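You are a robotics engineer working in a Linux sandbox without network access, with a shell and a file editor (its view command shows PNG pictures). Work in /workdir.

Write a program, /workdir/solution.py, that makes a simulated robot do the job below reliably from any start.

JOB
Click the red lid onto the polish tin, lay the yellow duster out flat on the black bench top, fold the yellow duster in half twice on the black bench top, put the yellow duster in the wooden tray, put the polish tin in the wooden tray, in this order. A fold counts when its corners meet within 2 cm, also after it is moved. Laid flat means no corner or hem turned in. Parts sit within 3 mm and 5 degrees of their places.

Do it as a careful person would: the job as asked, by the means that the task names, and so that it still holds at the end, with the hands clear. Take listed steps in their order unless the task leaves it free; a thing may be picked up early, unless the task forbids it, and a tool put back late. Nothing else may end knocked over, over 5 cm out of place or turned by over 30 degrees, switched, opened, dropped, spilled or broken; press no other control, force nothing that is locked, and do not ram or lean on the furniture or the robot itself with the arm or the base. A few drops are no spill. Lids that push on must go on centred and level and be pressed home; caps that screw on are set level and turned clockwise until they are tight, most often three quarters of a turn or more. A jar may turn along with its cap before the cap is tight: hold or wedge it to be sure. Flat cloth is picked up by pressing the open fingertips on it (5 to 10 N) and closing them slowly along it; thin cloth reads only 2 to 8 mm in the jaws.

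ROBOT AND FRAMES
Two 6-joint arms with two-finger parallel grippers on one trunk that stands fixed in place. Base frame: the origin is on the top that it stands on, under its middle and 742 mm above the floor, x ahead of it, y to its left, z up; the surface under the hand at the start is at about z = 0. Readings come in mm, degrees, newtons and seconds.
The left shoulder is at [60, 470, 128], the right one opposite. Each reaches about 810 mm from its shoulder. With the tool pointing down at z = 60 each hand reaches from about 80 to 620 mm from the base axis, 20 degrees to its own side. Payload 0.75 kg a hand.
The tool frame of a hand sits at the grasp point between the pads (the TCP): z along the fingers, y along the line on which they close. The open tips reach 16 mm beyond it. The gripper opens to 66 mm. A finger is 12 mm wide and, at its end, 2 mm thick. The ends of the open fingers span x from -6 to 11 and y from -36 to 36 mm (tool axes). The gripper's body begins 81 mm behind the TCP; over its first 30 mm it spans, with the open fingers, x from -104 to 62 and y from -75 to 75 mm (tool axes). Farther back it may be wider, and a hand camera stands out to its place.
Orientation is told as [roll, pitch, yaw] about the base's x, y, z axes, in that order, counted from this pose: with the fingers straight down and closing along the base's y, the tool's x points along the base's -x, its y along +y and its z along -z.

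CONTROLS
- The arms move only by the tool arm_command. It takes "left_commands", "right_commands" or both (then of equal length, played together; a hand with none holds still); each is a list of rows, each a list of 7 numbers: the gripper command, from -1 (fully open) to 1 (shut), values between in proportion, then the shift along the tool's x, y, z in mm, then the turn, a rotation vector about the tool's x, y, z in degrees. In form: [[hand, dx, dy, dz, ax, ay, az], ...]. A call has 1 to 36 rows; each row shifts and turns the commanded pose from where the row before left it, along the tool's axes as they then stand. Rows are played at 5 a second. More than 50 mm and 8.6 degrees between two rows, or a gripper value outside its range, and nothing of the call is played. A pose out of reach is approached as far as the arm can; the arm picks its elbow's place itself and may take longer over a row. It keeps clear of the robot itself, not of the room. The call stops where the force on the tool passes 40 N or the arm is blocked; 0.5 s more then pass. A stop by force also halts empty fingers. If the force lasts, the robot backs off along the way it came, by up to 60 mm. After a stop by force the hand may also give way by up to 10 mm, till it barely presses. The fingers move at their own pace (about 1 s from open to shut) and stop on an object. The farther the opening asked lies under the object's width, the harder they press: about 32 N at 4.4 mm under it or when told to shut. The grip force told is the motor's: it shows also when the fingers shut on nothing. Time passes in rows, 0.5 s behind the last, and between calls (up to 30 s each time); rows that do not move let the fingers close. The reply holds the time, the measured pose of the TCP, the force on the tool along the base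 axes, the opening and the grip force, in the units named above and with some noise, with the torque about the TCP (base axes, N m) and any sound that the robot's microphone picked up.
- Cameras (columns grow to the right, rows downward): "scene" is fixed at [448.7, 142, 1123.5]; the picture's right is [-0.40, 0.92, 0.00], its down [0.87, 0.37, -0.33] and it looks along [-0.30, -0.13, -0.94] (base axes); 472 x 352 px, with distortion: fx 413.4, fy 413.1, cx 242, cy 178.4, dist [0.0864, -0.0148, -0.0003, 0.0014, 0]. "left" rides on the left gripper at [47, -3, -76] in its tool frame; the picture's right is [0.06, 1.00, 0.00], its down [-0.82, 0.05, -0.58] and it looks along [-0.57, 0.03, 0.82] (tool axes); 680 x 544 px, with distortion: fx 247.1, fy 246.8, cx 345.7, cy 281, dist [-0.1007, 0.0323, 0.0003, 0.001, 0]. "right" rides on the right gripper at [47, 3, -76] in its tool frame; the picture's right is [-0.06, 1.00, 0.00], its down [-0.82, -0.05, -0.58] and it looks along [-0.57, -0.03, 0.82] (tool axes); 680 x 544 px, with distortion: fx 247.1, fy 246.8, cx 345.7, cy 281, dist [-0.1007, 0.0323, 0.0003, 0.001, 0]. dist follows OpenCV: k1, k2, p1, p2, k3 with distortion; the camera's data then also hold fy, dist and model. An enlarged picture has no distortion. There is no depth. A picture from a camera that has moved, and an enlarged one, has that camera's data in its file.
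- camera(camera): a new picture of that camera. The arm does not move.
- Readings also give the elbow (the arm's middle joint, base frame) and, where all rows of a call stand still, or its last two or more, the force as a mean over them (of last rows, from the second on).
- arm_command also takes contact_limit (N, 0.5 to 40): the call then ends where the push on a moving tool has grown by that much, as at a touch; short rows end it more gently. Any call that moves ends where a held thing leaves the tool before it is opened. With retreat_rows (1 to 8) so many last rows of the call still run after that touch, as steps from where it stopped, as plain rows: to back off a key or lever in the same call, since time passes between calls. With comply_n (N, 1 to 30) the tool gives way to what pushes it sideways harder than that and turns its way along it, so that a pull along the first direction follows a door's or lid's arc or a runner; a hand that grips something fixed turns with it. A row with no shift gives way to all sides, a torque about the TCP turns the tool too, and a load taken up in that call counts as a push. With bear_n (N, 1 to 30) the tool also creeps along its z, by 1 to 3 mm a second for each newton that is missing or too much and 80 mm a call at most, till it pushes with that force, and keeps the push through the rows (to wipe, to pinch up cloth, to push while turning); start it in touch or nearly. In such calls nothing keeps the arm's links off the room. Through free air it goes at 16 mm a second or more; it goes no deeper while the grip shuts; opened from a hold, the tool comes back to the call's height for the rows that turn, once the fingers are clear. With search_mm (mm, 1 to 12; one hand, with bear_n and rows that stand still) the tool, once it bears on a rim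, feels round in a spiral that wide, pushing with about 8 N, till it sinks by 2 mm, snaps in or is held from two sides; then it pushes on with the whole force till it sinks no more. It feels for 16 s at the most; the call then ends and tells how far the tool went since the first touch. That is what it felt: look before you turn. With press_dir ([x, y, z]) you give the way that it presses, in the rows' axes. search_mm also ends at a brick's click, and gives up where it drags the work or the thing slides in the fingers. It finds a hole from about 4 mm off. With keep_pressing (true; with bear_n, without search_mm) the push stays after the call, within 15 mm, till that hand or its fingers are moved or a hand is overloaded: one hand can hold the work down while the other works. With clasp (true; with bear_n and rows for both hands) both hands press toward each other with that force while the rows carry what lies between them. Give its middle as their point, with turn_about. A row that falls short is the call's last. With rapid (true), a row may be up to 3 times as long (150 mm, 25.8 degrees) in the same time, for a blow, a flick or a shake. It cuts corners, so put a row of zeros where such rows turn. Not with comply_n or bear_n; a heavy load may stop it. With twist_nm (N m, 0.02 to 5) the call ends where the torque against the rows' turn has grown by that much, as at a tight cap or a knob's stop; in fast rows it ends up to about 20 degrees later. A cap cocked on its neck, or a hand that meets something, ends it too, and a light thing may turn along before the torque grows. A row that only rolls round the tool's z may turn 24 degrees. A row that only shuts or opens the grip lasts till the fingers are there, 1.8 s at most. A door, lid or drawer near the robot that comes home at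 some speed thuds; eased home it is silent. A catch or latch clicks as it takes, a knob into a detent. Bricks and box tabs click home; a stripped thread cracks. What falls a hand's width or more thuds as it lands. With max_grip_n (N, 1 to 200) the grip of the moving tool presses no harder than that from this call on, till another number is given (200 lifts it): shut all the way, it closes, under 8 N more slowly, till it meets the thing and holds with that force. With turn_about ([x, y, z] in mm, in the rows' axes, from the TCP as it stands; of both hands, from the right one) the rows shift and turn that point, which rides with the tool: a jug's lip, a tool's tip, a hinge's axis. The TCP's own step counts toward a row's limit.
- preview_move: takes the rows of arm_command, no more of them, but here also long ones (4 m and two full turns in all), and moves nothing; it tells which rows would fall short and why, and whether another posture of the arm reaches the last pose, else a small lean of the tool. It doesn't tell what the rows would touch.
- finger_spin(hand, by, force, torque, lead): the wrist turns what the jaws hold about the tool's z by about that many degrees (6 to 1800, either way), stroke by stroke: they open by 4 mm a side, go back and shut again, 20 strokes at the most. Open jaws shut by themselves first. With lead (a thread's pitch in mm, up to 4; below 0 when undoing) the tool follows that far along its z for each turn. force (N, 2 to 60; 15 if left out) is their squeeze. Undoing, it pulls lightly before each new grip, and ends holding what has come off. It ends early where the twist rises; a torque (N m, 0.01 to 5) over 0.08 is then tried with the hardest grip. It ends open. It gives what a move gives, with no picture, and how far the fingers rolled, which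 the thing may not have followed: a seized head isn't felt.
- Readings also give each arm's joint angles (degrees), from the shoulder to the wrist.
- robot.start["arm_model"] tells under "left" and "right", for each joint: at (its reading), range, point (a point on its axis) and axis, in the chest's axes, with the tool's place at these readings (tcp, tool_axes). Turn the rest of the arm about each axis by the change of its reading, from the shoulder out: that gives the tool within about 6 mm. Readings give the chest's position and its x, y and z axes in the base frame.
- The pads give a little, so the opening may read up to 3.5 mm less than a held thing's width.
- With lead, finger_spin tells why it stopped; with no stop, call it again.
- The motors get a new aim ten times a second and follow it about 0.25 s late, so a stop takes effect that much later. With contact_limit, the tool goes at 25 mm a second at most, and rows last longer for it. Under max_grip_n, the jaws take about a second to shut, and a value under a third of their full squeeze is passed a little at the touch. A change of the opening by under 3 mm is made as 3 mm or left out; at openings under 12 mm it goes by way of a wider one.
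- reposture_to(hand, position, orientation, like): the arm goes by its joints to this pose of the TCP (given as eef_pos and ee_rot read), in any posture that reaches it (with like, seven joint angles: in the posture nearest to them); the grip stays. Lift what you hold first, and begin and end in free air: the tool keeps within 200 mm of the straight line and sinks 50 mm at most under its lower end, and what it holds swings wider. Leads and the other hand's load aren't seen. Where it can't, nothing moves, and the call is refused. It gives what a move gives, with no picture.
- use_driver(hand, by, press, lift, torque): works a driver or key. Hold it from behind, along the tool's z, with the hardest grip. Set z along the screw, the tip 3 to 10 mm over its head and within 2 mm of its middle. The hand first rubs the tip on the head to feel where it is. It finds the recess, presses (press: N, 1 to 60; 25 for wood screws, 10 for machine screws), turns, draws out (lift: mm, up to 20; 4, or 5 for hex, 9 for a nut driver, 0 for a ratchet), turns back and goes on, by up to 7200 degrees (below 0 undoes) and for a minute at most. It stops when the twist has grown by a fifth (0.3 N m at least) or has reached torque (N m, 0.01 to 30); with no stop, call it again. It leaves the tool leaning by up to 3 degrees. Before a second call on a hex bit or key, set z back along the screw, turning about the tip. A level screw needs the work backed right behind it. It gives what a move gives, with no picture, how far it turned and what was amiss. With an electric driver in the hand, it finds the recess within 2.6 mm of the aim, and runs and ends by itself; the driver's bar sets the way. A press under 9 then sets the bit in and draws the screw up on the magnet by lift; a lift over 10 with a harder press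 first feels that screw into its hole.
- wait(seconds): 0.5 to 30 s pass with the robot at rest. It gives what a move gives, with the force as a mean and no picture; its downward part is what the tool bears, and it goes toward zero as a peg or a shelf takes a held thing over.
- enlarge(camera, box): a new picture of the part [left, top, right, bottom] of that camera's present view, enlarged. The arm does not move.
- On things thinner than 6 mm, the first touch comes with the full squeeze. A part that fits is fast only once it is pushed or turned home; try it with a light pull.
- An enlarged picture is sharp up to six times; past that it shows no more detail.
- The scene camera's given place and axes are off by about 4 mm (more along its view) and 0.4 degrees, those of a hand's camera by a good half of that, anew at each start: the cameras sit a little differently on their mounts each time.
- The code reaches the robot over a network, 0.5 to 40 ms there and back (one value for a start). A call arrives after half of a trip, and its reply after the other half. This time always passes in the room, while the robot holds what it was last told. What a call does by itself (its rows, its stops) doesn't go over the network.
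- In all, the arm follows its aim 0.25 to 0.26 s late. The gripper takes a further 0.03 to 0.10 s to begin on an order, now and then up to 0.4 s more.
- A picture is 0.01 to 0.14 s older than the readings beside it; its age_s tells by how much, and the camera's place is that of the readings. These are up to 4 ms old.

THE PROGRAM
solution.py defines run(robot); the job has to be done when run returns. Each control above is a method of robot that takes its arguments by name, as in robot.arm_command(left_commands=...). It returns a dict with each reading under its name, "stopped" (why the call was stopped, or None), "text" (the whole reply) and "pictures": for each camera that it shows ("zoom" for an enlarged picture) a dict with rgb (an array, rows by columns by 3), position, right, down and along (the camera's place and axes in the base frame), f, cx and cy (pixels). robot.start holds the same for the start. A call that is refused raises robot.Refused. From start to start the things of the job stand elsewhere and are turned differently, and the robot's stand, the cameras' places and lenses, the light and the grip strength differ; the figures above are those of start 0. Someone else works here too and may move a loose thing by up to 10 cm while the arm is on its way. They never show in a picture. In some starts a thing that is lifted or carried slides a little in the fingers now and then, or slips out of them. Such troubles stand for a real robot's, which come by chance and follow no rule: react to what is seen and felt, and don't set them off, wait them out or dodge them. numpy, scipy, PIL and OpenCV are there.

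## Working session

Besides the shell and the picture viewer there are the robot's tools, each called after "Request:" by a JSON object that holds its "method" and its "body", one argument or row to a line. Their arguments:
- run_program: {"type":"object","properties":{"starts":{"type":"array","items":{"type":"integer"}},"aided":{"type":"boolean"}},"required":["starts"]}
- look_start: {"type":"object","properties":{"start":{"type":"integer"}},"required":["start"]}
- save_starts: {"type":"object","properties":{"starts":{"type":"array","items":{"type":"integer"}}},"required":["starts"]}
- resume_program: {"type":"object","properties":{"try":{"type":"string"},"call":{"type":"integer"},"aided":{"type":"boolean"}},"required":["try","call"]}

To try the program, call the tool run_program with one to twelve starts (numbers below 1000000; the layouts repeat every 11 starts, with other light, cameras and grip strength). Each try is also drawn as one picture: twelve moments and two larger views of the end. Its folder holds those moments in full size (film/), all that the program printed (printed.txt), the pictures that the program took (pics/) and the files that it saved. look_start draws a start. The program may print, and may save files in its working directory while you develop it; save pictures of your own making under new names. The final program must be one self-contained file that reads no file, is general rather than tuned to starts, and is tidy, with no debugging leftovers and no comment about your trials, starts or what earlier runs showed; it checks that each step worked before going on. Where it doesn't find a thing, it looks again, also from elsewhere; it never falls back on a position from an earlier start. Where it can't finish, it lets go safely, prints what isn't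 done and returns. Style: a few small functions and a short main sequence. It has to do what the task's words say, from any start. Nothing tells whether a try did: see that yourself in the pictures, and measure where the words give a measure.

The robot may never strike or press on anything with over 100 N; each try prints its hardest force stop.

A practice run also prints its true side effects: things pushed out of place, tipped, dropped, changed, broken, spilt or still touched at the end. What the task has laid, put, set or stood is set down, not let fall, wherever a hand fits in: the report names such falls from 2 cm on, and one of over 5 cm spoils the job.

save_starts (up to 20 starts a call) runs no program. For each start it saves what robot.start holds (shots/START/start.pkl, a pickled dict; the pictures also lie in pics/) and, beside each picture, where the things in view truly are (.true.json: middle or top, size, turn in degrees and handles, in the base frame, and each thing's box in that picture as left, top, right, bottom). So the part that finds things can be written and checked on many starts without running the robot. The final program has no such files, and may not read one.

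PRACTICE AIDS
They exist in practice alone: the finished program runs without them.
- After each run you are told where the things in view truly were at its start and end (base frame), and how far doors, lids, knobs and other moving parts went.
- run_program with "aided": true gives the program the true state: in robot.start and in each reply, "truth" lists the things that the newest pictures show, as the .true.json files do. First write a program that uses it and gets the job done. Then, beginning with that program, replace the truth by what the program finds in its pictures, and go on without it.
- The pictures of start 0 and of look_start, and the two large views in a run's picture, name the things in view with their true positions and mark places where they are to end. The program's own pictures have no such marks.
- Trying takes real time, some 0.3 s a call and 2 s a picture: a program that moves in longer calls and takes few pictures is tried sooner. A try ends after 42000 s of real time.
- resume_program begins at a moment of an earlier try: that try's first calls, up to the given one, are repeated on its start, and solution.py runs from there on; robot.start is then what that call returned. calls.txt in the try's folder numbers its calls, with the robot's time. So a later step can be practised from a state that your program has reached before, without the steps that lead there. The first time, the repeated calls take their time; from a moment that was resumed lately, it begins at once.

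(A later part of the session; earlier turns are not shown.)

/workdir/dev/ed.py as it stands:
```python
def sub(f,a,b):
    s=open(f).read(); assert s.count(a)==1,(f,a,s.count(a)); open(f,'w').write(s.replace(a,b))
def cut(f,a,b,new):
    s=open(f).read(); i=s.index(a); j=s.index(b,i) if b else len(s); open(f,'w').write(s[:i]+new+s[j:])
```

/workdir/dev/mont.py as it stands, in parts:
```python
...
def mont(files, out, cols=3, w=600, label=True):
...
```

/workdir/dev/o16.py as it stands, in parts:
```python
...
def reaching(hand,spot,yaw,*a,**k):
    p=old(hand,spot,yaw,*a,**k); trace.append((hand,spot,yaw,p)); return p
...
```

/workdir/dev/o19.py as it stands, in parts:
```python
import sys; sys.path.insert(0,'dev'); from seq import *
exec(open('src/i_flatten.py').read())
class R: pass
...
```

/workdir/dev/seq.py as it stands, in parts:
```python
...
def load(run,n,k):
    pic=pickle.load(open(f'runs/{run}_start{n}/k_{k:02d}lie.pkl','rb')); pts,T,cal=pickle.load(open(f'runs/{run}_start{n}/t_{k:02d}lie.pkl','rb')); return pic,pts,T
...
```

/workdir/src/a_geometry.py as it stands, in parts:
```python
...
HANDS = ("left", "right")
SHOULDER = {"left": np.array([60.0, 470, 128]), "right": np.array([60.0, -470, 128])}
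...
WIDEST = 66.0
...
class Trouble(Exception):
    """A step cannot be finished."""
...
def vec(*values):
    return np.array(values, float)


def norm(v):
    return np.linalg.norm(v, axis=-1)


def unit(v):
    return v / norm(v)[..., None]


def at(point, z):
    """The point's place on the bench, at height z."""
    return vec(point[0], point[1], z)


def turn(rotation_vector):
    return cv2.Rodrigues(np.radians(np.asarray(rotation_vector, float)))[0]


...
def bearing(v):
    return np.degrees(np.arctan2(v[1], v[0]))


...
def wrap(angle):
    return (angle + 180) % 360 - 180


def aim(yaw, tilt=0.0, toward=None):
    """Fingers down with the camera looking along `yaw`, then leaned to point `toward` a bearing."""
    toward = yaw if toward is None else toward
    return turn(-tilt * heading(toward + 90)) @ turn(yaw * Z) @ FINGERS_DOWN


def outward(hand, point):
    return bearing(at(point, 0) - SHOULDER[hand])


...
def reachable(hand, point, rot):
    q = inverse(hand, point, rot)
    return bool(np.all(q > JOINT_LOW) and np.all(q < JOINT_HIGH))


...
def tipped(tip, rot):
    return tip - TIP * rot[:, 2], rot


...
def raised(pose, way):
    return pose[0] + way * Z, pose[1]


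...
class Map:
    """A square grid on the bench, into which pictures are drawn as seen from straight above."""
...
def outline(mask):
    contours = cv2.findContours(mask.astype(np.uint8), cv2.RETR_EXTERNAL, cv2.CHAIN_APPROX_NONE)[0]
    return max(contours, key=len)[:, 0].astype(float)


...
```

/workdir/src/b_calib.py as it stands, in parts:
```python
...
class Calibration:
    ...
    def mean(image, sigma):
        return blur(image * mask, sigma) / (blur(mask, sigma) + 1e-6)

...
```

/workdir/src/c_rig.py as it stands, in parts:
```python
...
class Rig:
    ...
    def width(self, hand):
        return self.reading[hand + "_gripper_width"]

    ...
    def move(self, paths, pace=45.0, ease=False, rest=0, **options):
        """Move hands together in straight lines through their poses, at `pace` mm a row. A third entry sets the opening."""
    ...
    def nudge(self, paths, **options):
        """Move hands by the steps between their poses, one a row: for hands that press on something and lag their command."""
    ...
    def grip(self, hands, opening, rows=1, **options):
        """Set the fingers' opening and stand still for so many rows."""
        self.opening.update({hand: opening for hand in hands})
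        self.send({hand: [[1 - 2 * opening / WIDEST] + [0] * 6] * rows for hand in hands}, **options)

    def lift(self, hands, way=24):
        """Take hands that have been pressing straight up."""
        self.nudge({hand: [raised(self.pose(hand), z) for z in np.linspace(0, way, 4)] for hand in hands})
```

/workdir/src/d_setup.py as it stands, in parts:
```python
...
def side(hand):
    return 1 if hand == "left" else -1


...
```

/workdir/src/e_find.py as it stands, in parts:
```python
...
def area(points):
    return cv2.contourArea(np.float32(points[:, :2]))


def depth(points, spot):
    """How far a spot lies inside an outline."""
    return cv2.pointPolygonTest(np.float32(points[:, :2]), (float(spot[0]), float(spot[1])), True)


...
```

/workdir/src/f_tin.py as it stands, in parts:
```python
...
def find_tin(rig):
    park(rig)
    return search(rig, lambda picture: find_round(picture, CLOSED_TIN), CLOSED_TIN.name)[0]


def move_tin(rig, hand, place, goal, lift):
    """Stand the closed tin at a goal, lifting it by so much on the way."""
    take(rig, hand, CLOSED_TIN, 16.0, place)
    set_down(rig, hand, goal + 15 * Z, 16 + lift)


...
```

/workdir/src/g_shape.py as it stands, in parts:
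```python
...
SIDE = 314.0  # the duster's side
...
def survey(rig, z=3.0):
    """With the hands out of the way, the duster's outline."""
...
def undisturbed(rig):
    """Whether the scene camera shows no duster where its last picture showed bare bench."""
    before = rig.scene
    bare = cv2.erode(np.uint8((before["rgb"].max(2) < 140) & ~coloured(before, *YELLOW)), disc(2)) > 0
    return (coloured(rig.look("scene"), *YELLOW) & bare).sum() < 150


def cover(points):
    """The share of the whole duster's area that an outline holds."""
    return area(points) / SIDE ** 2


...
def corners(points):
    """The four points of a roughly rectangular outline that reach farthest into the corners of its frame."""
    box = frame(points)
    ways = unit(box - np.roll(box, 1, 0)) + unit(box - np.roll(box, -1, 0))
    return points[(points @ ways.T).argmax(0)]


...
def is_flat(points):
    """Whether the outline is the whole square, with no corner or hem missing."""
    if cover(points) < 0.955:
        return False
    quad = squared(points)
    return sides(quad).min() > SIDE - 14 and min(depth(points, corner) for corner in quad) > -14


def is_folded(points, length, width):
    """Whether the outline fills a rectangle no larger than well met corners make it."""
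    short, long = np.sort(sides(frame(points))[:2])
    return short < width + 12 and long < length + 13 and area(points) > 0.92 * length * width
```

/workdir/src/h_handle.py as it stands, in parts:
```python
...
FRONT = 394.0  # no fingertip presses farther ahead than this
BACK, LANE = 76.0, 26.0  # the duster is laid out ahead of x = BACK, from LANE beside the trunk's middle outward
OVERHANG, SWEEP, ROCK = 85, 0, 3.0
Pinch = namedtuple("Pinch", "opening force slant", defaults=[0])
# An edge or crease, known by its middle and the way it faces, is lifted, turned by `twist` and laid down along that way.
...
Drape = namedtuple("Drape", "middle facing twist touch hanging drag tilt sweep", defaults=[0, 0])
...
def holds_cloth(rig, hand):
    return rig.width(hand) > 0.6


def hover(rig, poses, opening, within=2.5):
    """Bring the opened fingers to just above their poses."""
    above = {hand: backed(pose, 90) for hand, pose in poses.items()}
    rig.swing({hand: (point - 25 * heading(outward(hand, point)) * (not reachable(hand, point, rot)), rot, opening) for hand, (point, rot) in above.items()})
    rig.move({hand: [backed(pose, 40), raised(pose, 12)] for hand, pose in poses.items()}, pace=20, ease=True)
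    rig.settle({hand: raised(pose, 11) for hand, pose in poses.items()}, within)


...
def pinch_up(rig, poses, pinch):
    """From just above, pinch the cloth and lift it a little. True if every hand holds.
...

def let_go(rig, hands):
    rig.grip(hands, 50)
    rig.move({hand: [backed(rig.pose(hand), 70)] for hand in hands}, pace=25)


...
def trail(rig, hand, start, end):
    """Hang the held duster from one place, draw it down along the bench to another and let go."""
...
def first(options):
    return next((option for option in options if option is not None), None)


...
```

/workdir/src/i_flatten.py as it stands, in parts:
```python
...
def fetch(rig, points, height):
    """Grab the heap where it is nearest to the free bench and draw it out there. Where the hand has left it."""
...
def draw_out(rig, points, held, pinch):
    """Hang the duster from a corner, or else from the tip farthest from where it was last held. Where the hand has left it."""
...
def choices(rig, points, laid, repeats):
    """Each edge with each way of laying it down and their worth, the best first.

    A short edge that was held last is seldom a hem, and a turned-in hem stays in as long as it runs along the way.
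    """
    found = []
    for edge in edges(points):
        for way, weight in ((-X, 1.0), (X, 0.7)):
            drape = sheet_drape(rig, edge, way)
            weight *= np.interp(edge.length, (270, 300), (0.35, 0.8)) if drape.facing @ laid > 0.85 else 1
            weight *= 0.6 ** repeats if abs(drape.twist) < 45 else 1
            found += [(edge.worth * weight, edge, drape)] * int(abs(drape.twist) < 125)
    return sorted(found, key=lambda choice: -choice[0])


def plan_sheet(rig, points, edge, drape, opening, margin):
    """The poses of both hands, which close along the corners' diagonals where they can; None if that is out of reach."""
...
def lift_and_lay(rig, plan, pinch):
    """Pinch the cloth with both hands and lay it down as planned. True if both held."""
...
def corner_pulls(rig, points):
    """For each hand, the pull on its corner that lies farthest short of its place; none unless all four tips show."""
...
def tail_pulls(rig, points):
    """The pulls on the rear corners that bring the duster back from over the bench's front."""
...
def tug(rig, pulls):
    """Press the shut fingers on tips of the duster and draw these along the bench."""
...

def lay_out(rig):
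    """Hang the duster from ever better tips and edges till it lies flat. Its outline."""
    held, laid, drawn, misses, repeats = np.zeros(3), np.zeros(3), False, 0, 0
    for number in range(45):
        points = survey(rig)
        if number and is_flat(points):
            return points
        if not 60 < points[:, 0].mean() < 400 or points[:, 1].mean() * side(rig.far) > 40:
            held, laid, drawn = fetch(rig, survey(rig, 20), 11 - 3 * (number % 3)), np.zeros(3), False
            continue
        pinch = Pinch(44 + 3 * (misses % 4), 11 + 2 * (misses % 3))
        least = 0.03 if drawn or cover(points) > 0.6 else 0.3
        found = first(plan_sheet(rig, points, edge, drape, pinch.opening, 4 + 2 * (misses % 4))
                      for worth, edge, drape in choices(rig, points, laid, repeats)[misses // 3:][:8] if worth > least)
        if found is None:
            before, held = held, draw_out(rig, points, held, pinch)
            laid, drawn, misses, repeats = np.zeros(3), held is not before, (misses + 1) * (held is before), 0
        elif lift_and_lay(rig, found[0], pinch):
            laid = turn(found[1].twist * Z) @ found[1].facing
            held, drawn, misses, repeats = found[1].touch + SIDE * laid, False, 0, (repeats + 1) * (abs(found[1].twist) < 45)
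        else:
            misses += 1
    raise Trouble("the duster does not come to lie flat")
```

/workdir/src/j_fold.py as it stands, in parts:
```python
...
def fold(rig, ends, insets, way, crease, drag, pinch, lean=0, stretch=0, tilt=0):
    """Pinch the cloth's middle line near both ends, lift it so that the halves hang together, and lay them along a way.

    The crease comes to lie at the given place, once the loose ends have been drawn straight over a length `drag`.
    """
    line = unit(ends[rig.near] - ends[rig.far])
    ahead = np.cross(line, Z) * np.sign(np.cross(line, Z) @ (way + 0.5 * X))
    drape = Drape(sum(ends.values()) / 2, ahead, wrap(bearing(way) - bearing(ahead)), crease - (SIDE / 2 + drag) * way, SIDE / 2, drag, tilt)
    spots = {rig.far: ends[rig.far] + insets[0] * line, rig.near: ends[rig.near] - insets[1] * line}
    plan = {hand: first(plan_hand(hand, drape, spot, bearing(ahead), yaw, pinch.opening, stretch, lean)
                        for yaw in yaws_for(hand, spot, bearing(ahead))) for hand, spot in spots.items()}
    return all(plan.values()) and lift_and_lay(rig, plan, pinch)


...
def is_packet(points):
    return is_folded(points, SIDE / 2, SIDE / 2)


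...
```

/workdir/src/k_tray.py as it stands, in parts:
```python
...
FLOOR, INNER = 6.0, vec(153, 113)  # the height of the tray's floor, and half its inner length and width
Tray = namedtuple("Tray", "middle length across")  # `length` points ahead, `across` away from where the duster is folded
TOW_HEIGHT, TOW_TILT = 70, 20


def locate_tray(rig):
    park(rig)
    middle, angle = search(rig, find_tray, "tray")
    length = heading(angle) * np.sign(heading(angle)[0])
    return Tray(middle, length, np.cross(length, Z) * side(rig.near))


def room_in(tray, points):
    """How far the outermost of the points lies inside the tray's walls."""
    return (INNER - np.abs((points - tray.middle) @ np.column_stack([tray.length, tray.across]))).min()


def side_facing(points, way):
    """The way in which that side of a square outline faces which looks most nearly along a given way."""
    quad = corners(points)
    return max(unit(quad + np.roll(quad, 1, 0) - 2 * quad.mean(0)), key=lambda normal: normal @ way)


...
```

```bash
cd /workdir; cut -c1-260 runs/040_start6/log.txt; cat > dev/o20.py <<'E'
import sys; sys.path.insert(0,'dev'); from seq import *
ims=[]; run,n=sys.argv[1],int(sys.argv[2])
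for k in range(1,20):
    try: pic,pts,T=load(run,n,k)
    except FileNotFoundError: break
    ims.append(top(pic,T,half=240,mid=(235,float(sys.argv[3])),step=1,label=f'{k} {cover(pts):.2f} open {T["lies_open"]}'))
ims+=sorted(f for f in glob.glob(f'runs/{run}_start{n}/k_*.png') if 'lie' not in f)
mont(ims,'v/a.png',4,480)
E
python3 dev/o20.py 040 6 -160
```

```text
   duster LIE 1 t=291 cover=0.980 sides=[313.5 294.1 310.2 309.5] frame=[317.8 315. ] [[403, 7, 1], [90, 22, 1], [82, -293, 16], [383, -308, 1]] open 0.99 top 16.0 pairs 313 all 441 xy 441
round [1. 0. 0.] True t=291
   rock [('left', 3.0, 5.24, 2.56, -0.35), ('right', 3.0, 4.31, 2.12, -0.41)]
   rock [('left', -6.0, 5.23, -2.58, 0.45), ('right', -6.0, 3.96, -2.68, 0.36)]
   rock [('left', 2.99, 4.53, -0.16, 0.14), ('right', 2.55, 3.28, -0.56, 0.09)]
   draws {'left': array([-16.2, -14.2,  -0. ]), 'right': array([-14.5,  16.5,   0. ])}
   shut t=305 left tip=[370.8 -37.4   4.4] z=[0.17, -0.19, -0.97] F=[-0.8, 6.5, 13.3] w=2.7 q=[-59.1  44.4  62.7   2.2  58.2 -11.8] 
   shut t=305 right tip=[ 360.2 -263.9    3.2] z=[0.19, 0.15, -0.97] F=[6.5, -1.0, 11.2] w=2.5 q=[ 32.3   6.5 126.7   5.4  33.4  -7.1] 
   duster shut [[379, -16, 1], [103, 26, 1], [92, -288, 16], [365, -281, 1]] open 0.93 top 16.0 pairs 279 all 404 xy 404
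   pinch t=306 (44, 11, 0) False left at [373.8 -21. ] closing 41 lean 12 w=0.6 right at [ 362.7 -279.3] closing 131 lean 12 w=2.5
False
   duster LIE 2 t=313 cover=0.911 sides=[313.  289.8 287.9 275.9] frame=[321.1 299.8] [[373, 4, 10], [101, 26, 1], [82, -287, 16], [378, -295, 1]] open 0.93 top 21.0 pairs 296 all 424 xy 424
{'left': ((array([107.9,  18.6,  16. ]), array([[-1. , -0.1,  0. ],
       [-0.1,  1. ,  0. ],
       [ 0. ,  0. , -1. ]])), array([-12.6,   4. ,   0. ])), 'right': ((array([  93. , -281.2,   16. ]), array([[-0.2, -1. ,  0. ],
       [-1. ,  0.2,  0. ],
       [ 0. ,  0. , -1. ]])), array([-12.6,  -4. ,  -0. ]))}
> tug t=313
   duster LIE 3 t=329 cover=0.960 sides=[316.2 292.  296.3 295.6] frame=[319.  312.5] [[386, 0, 5], [91, 31, 1], [69, -285, 16], [370, -303, 1]] open 0.97 top 17.0 pairs 302 all 435 xy 435
flat False
round [-1. -0. -0.] True t=329
   rock [('left', 3.0, 7.61, 3.97, -0.5), ('right', 3.0, 2.31, 1.84, -0.62)]
   rock [('left', -6.0, 6.42, -1.33, 0.38), ('right', -6.0, 3.45, -3.25, 0.09)]
   rock [('left', 1.52, 6.15, -0.35, -0.08), ('right', 4.42, 1.98, 0.16, -0.27)]
   draws {'left': array([ 14.7, -16.4,  -0. ]), 'right': array([16.3, 14.6,  0. ])}
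   shut t=342 left tip=[112.6 -22.9   6.3] z=[-0.35, -0.3, -0.89] F=[-2.7, 5.5, 14.9] w=2.5 q=[-72.7  28.6  94.9 -34.9  50.1  86. ] 
   shut t=342 right tip=[ 108.3 -247.3    2.1] z=[-0.14, 0.11, -0.98] F=[-4.7, -5.7, 16.9] w=2.5 q=[ 66.7 -10.3 146.9  18.3  41.7 -73.6] 
   duster shut [[384, 0, 3], [112, -6, 1], [94, -262, 1], [362, -303, 1]] open 0.92 top 19.0 pairs 272 all 391 xy 391
   pinch t=343 (44, 11, 0) True left at [107.8  -0. ] closing -48 lean 26 w=2.5 right at [  97.5 -260.2] closing -138 lean 10 w=2.5
   duster hang w=[2.5, 2.4] [[490, -31, 53], [498, -57, 299], [473, -313, 291], [476, -328, 64]] open 0.15 top 321.0 pairs 247 all 369 xy 297
   duster hang w=[2.5, 2.5] [[378, -35, 1], [126, -46, 1], [105, -315, 1], [368, -345, 1]] open 0.9 top 27.0 pairs 265 all 391 xy 391
   duster end [[378, -35, 1], [126, -46, 1], [105, -315, 1], [368, -345, 1]] open 0.9 top 27.0 pairs 265 all 391 xy 391
True
   duster LIE 4 t=360 cover=0.939 sides=[274.4 286.9 309.  285.9] frame=[317.  305.6] [[377, -35, 2], [87, -28, 1], [110, -320, 1], [369, -345, 1]] open 0.94 top 19.0 pairs 290 all 424 xy 424
flat False
{}
```

View /workdir/v/a.png

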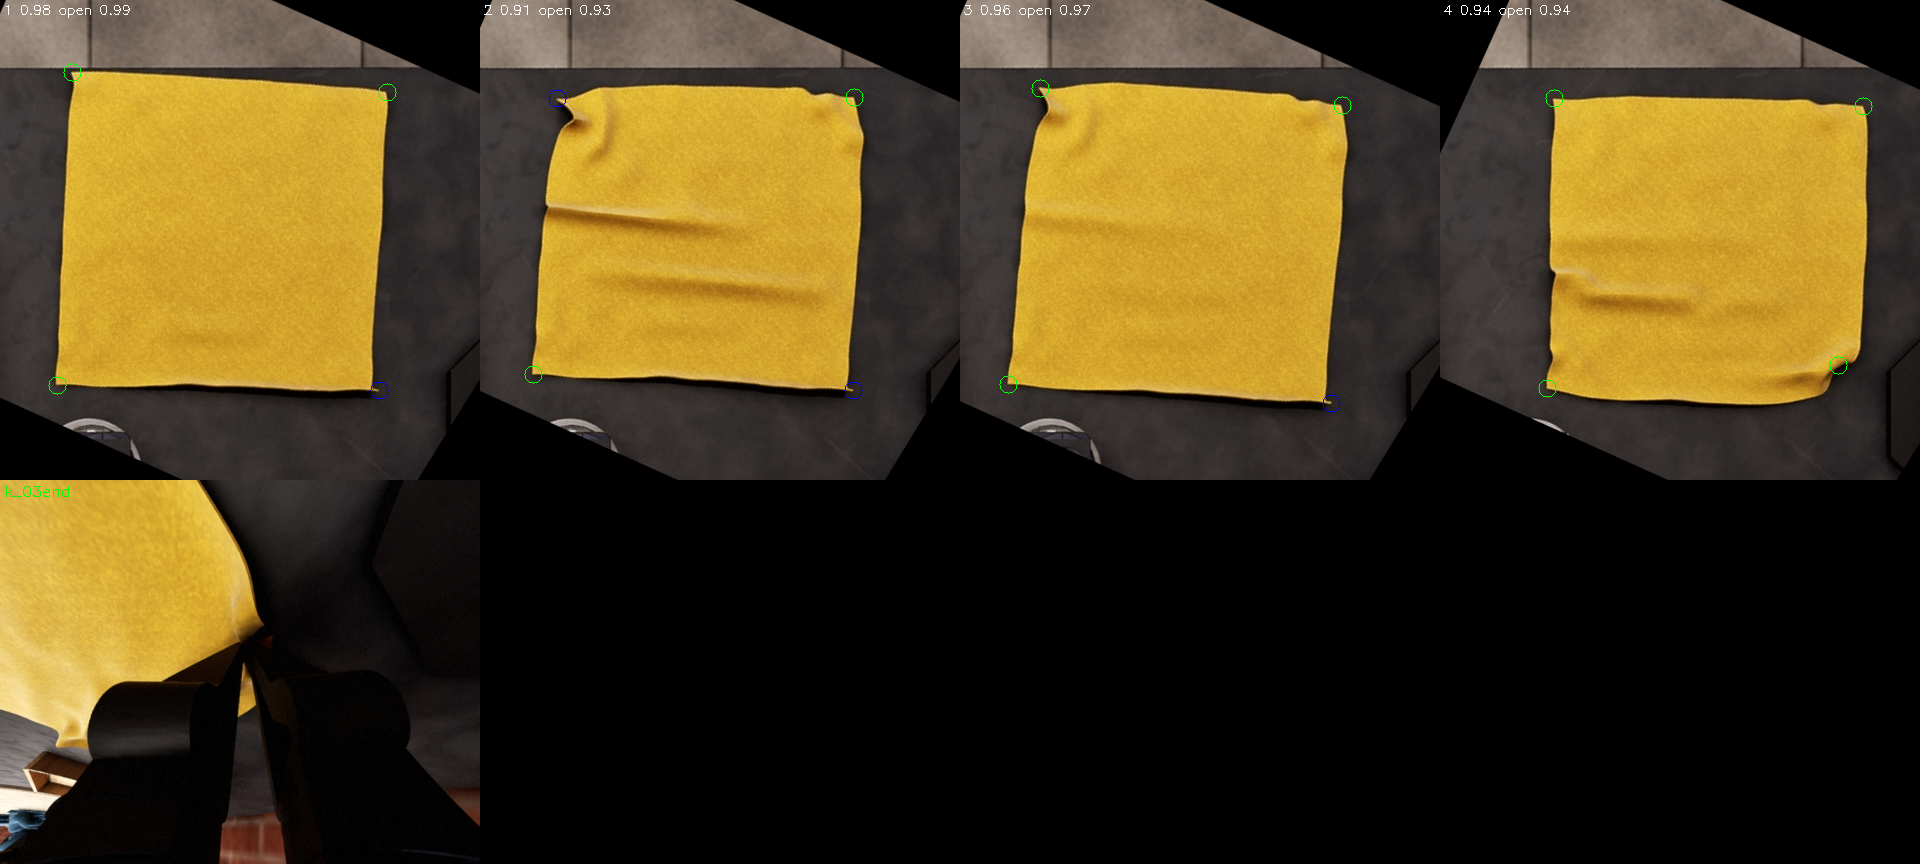

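```bash
cd /workdir && grep -oh "w=[0-9.-]*" runs/038_start*/log.txt | sort | uniq -c | head -14 | tr '\n' ' '; python3 - <<'E'
exec(open('dev/ed.py').read())
sub('src/h_handle.py','rig.width(hand) > 0.6','rig.width(hand) > 0.4')
sub('src/j_fold.py','''    drape = Drape(sum(ends.values()) / 2,''','''    ends = {hand: end - 3 * ahead for hand, end in ends.items()}  # the lower half takes the longer way round the crease
    drape = Drape(sum(ends.values()) / 2,''')
cut('src/k_tray.py','TOW_HEIGHT','def locate_tray','''# The way of the duster's closed corner from the rim on: along and across the tray from the duster's place, height, and the duster's slant.
COURSE = ((68, -114, 56, 25), (35, -45, 56, 25), (-7, 46, FLOOR + 30, 30), (-57, 71, FLOOR + 9, 42))


''')
cut('src/k_tray.py','def side_facing','','''def corner_toward(points, way):
    """The way from the middle of a square outline to that corner which lies most nearly along a given way."""
    quad = corners(points)
    return max(unit(quad - quad.mean(0)), key=lambda diagonal: diagonal @ way)


def slanted(tray, angle):
    """The way across the tray, turned so far toward its back."""
    return np.cos(np.radians(angle)) * tray.across - np.sin(np.radians(angle)) * tray.length


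def steer(rig, hand, start, goal, twist):
    """Press the open fingers on the folded duster, and slide it to a goal while turning it by `twist`."""
    yaw, count = outward(hand, goal) - twist / 2, int(max(abs(twist) / 7, norm(goal - start) / 12)) + 2
    path = [tipped(start + share * (goal - start) + 4 * Z, aim(yaw + share * twist)) for share in np.r_[0, 0, 0, 0, np.linspace(0, 1, count)]]
    if not (reachable(hand, *path[0]) and reachable(hand, *path[-1])):
        raise Trouble("the folded duster is out of reach")
    hover(rig, {hand: raised(path[0], 8)}, WIDEST, 6)
    if undisturbed(rig):
        rig.move({hand: [path[0]]}, pace=8)
        rig.nudge({hand: path}, bear_n=5)
    rig.lift([hand], 60)


def tow(rig, points, out, tray, slot, bite):
    """Shut the fingers across the closed corner, which takes all four layers, and draw the duster over the rim."""
    hand, reach = rig.far, points @ out
    tip = points[reach > reach.max() - bite].mean(0)
    spot = tip + (reach.max() - bite - tip @ out) * out
    stops = [(spot, out), (spot + 15 * out + 48 * Z, out)]
    stops += [(at(slot + along * tray.length + across * tray.across, z), slanted(tray, angle)) for along, across, z, angle in COURSE]
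    poses = [reaching(hand, place, bearing(-way), (bearing(-way), bearing(way)), range(0, 48, 2)) for place, way in stops]
    if not all(poses):
        raise Trouble("the tray is out of reach")
    hover(rig, {hand: poses[0]}, WIDEST, 1.5)
    if undisturbed(rig) and pinch_up(rig, {hand: poses[0]}, Pinch(WIDEST, 6)):
        rig.move({hand: poses[1:]}, pace=16)
    let_go(rig, [hand], 36)


def slide_into_tray(rig, points):
    """Bring the folded duster into one end of the tray. True if it lies there, still folded."""
    closed = side(rig.far) * Y - X
    for attempt in range(8):
        tray = locate_tray(rig)
        if room_in(tray, points) > -2:
            return True
        slot = tray.middle + 38 * np.sign(150.5 - tray.middle[0]) * tray.length
        berth = slot + 129 * tray.length - 246 * tray.across
        middle, closed = corners(points).mean(0), corner_toward(points, closed)
        twist = wrap(bearing(slanted(tray, 25)) - bearing(closed))
        if room_in(tray, middle) > 0:
            steer(rig, rig.far, at(middle, FLOOR), at(slot, FLOOR), 0)
        elif abs(twist) > 12 or norm(berth - middle) > 25:
            steer(rig, min(HANDS, key=lambda hand: max(norm(at(place, 0) - SHOULDER[hand]) for place in (middle, berth))), middle, berth, twist)
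            closed = slanted(tray, 25)
        else:
            tow(rig, points, closed, tray, slot, 26 + attempt)
        points = survey(rig, 10)
        if not is_packet(points):
            break
    return False


def pack_tin(rig):
    """Stand the tin in the free end of the tray; the near hand first passes it to where the far one can reach it."""
    for _ in range(8):
        tray, tin, points = locate_tray(rig), find_tin(rig), survey(rig, 10)
        if room_in(tray, tin) > 22:
            return
        if norm((tin - SHOULDER[rig.far])[:2]) < 565:
            places = [tray.middle + along * tray.length + across * tray.across for along in (-108, 108) for across in (-45, 0, 45)]
            move_tin(rig, rig.far, tin, at(min(places, key=lambda place: depth(points, place)), FLOOR), 44)
        else:
            move_tin(rig, rig.near, tin, vec(260, 25 * side(rig.near), 0), 12)
    raise Trouble("the tin is not in the tray")
''')
sub('src/h_handle.py','''def let_go(rig, hands):
    rig.grip(hands, 50)''','''def let_go(rig, hands, opening=50):
    rig.grip(hands, opening)''')
cut('src/i_flatten.py','def lay_out','','''def bring_over(rig, points):
    """Pinch the duster where it lies on the tray's side, and draw it out on the free bench."""
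    hand, s = rig.far, side(rig.near)
    spots = Map(points.mean(0), 80, 8).places.reshape(-1, 3)
    spot = max(spots, key=lambda spot: depth(points, spot))
    pose = reaching(hand, at(spot, FLOOR), outward(hand, spot))
    if pose is None:
        raise Trouble("the duster is out of reach")
    hover(rig, {hand: raised(pose, 30)}, 56, 6)
    if undisturbed(rig) and pinch_up(rig, {hand: pose}, Pinch(56, 12)):
        trail(rig, hand, vec(260, -30 * s, 340), vec(260, 170 * s, 0))
    else:
        let_go(rig, [hand])


def slides(rig, points, done):
    """The pulls along the bench that the duster needs before it is judged, given how many it has had since it was lifted."""
    if done == 0 and points[:, 0].max() > FRONT and points[:, 0].min() > BACK + 30:
        return tail_pulls(rig, points)
    return corner_pulls(rig, points) if done < 3 and cover(points) > 0.9 else {}


def lay_out(rig):
    """Hang the duster from ever better tips and edges till it lies flat. Its outline."""
    held, laid, drawn, misses, repeats, slid = np.zeros(3), np.zeros(3), False, 0, 0, 0
    for number in range(80):
        points = survey(rig)
        pulls = slides(rig, points, slid) if number else {}
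        slid = (slid + 1) * bool(pulls)
        if pulls:
            tug(rig, pulls)
            continue
        if number and is_flat(points):
            return points
        if points[:, 1].mean() * side(rig.far) > 60:
            bring_over(rig, points)
            continue
        if not 60 < points[:, 0].mean() < 400:
            held, laid, drawn = fetch(rig, survey(rig, 20), 11 - 3 * (number % 3)), np.zeros(3), False
            continue
        pinch = Pinch(OPENING + 3 * (misses % 4), 11 + 2 * (misses % 3))
        least = 0.03 if drawn or cover(points) > 0.6 else 0.3
        found = first(plan_sheet(rig, points, edge, drape, pinch.opening, MARGIN + 2 * (misses % 4))
                      for worth, edge, drape in choices(rig, points, laid, repeats)[misses // 3:][:8] if worth > least)
        if found is None:
            before, held = held, draw_out(rig, points, held, pinch)
            laid, drawn, misses, repeats = np.zeros(3), held is not before, (misses + 1) * (held is before), 0
        elif lift_and_lay(rig, found[0], pinch):
            laid = turn(found[1].twist * Z) @ found[1].facing
            held, drawn, misses, repeats = found[1].touch + SIDE * laid, False, 0, (repeats + 1) * (abs(found[1].twist) < 45)
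        else:
            misses += 1
    raise Trouble("the duster does not come to lie flat")
''')
sub('src/i_flatten.py','((-X, 1.0), (X, 0.7))','((-X, BACKWARD), (X, 1.0))')
sub('src/i_flatten.py','0.6 ** repeats','0.75 ** repeats')
sub('src/h_handle.py','OVERHANG, SWEEP, ROCK = 85, 0, 3.0\n','OVERHANG, SWEEP, ROCK, OPENING, MARGIN, BACKWARD = 85, 0, 3.0, 48, 5, 0.6\n')
sub('src/g_shape.py','area(points) > 0.92 * length * width','area(points) > 0.9 * length * width')
E
grep -n "duster" -A0 shots/*/pics/000_scene.true.json | head -0; python3 - <<'E'
import json
for n in range(11):
    T=json.load(open(f'/workdir/shots/{n}/pics/000_scene.true.json'))['things']
    print(n,[(t['name'][-6:],t.get('centre'),t.get('turn')) for t in T if t['name'] in('yellow duster','wooden tray')])
E
```

```text
    222 w=      62 w=0.0       1 w=0.3       1 w=0.6       1 w=0.8       2 w=1.1       8 w=1.5       1 w=1.6       4 w=1.7      11 w=1.8      27 w=1.9       1 w=10.3       1 w=11.2       1 w=11.3 0 [('duster', [-152.0, -170.0, 23.0], None), ('n tray', None, None), ('n tray', [218.0, 224.0, 14.0], None)]
1 [('duster', [-141.0, -60.0, 23.0], None), ('n tray', None, None), ('n tray', [145.0, 232.0, 14.0], None)]
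2 [('duster', [-142.0, -60.0, 20.0], None), ('n tray', None, None), ('n tray', [203.0, 213.0, 14.0], None)]
3 [('duster', [-170.0, -111.0, 25.0], None), ('n tray', None, None)]
4 [('duster', [-140.0, -101.0, 24.0], None), ('n tray', None, None), ('n tray', [213.0, 179.0, 14.0], None)]
5 [('duster', [-134.0, -170.0, 24.0], None), ('n tray', None, None), ('n tray', [188.0, 238.0, 14.0], None)]
6 [('duster', [-196.0, -110.0, 25.0], None), ('n tray', None, None)]
7 [('duster', [487.0, 30.0, 22.0], None), ('n tray', None, None), ('n tray', [235.0, -248.0, 14.0], None)]
8 [('duster', [-141.0, -80.0, 25.0], None), ('n tray', None, None), ('n tray', [132.0, 213.0, 14.0], None)]
9 [('duster', [-132.0, -77.0, 25.0], None), ('n tray', None, None), ('n tray', [206.0, 222.0, 14.0], None)]
10 [('duster', [-189.0, -143.0, 22.0], None), ('n tray', None, None), ('n tray', [189.0, 247.0, 14.0], None)]
```

```bash
cd /workdir; ls; wc -l src/*.py dev/*.py; cat build.sh
```

```text
__pycache__
build.sh
dev
old
pics
runs
shots
solution.py
src
start0
v
   241 src/a_geometry.py
   124 src/b_calib.py
   141 src/c_rig.py
    63 src/d_setup.py
   103 src/e_find.py
   156 src/f_tin.py
   123 src/g_shape.py
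   154 src/h_handle.py
   198 src/i_flatten.py
    61 src/j_fold.py
    98 src/k_tray.py
    39 src/l_main.py
    96 dev/ba.py
    19 dev/caltest.py
    15 dev/camerr.py
    60 dev/devlib.py
    15 dev/e18.py
     6 dev/e19.py
    26 dev/e20.py
     4 dev/ed.py
    47 dev/fake.py
     2 dev/fake2.py
    17 dev/fit.py
    14 dev/fr.py
    27 dev/full.py
   108 dev/lib0.py
    18 dev/mont.py
    15 dev/o1.py
    10 dev/o10.py
    12 dev/o11.py
    17 dev/o12.py
    19 dev/o13.py
    13 dev/o14.py
    18 dev/o15.py
    18 dev/o16.py
    13 dev/o17.py
    20 dev/o18.py
    19 dev/o19.py
     9 dev/o2.py
     8 dev/o20.py
    23 dev/o3.py
    20 dev/o4.py
    22 dev/o5.py
    24 dev/o6.py
    17 dev/o7.py
    22 dev/o8.py
    28 dev/o9.py
    24 dev/seq.py
    11 dev/t1.py
  2357 total
#!/bin/bash
cd /workdir; cat src/[a-y]_*.py dev/devlib.py "$@" > solution.py; python3 -m py_compile solution.py
```

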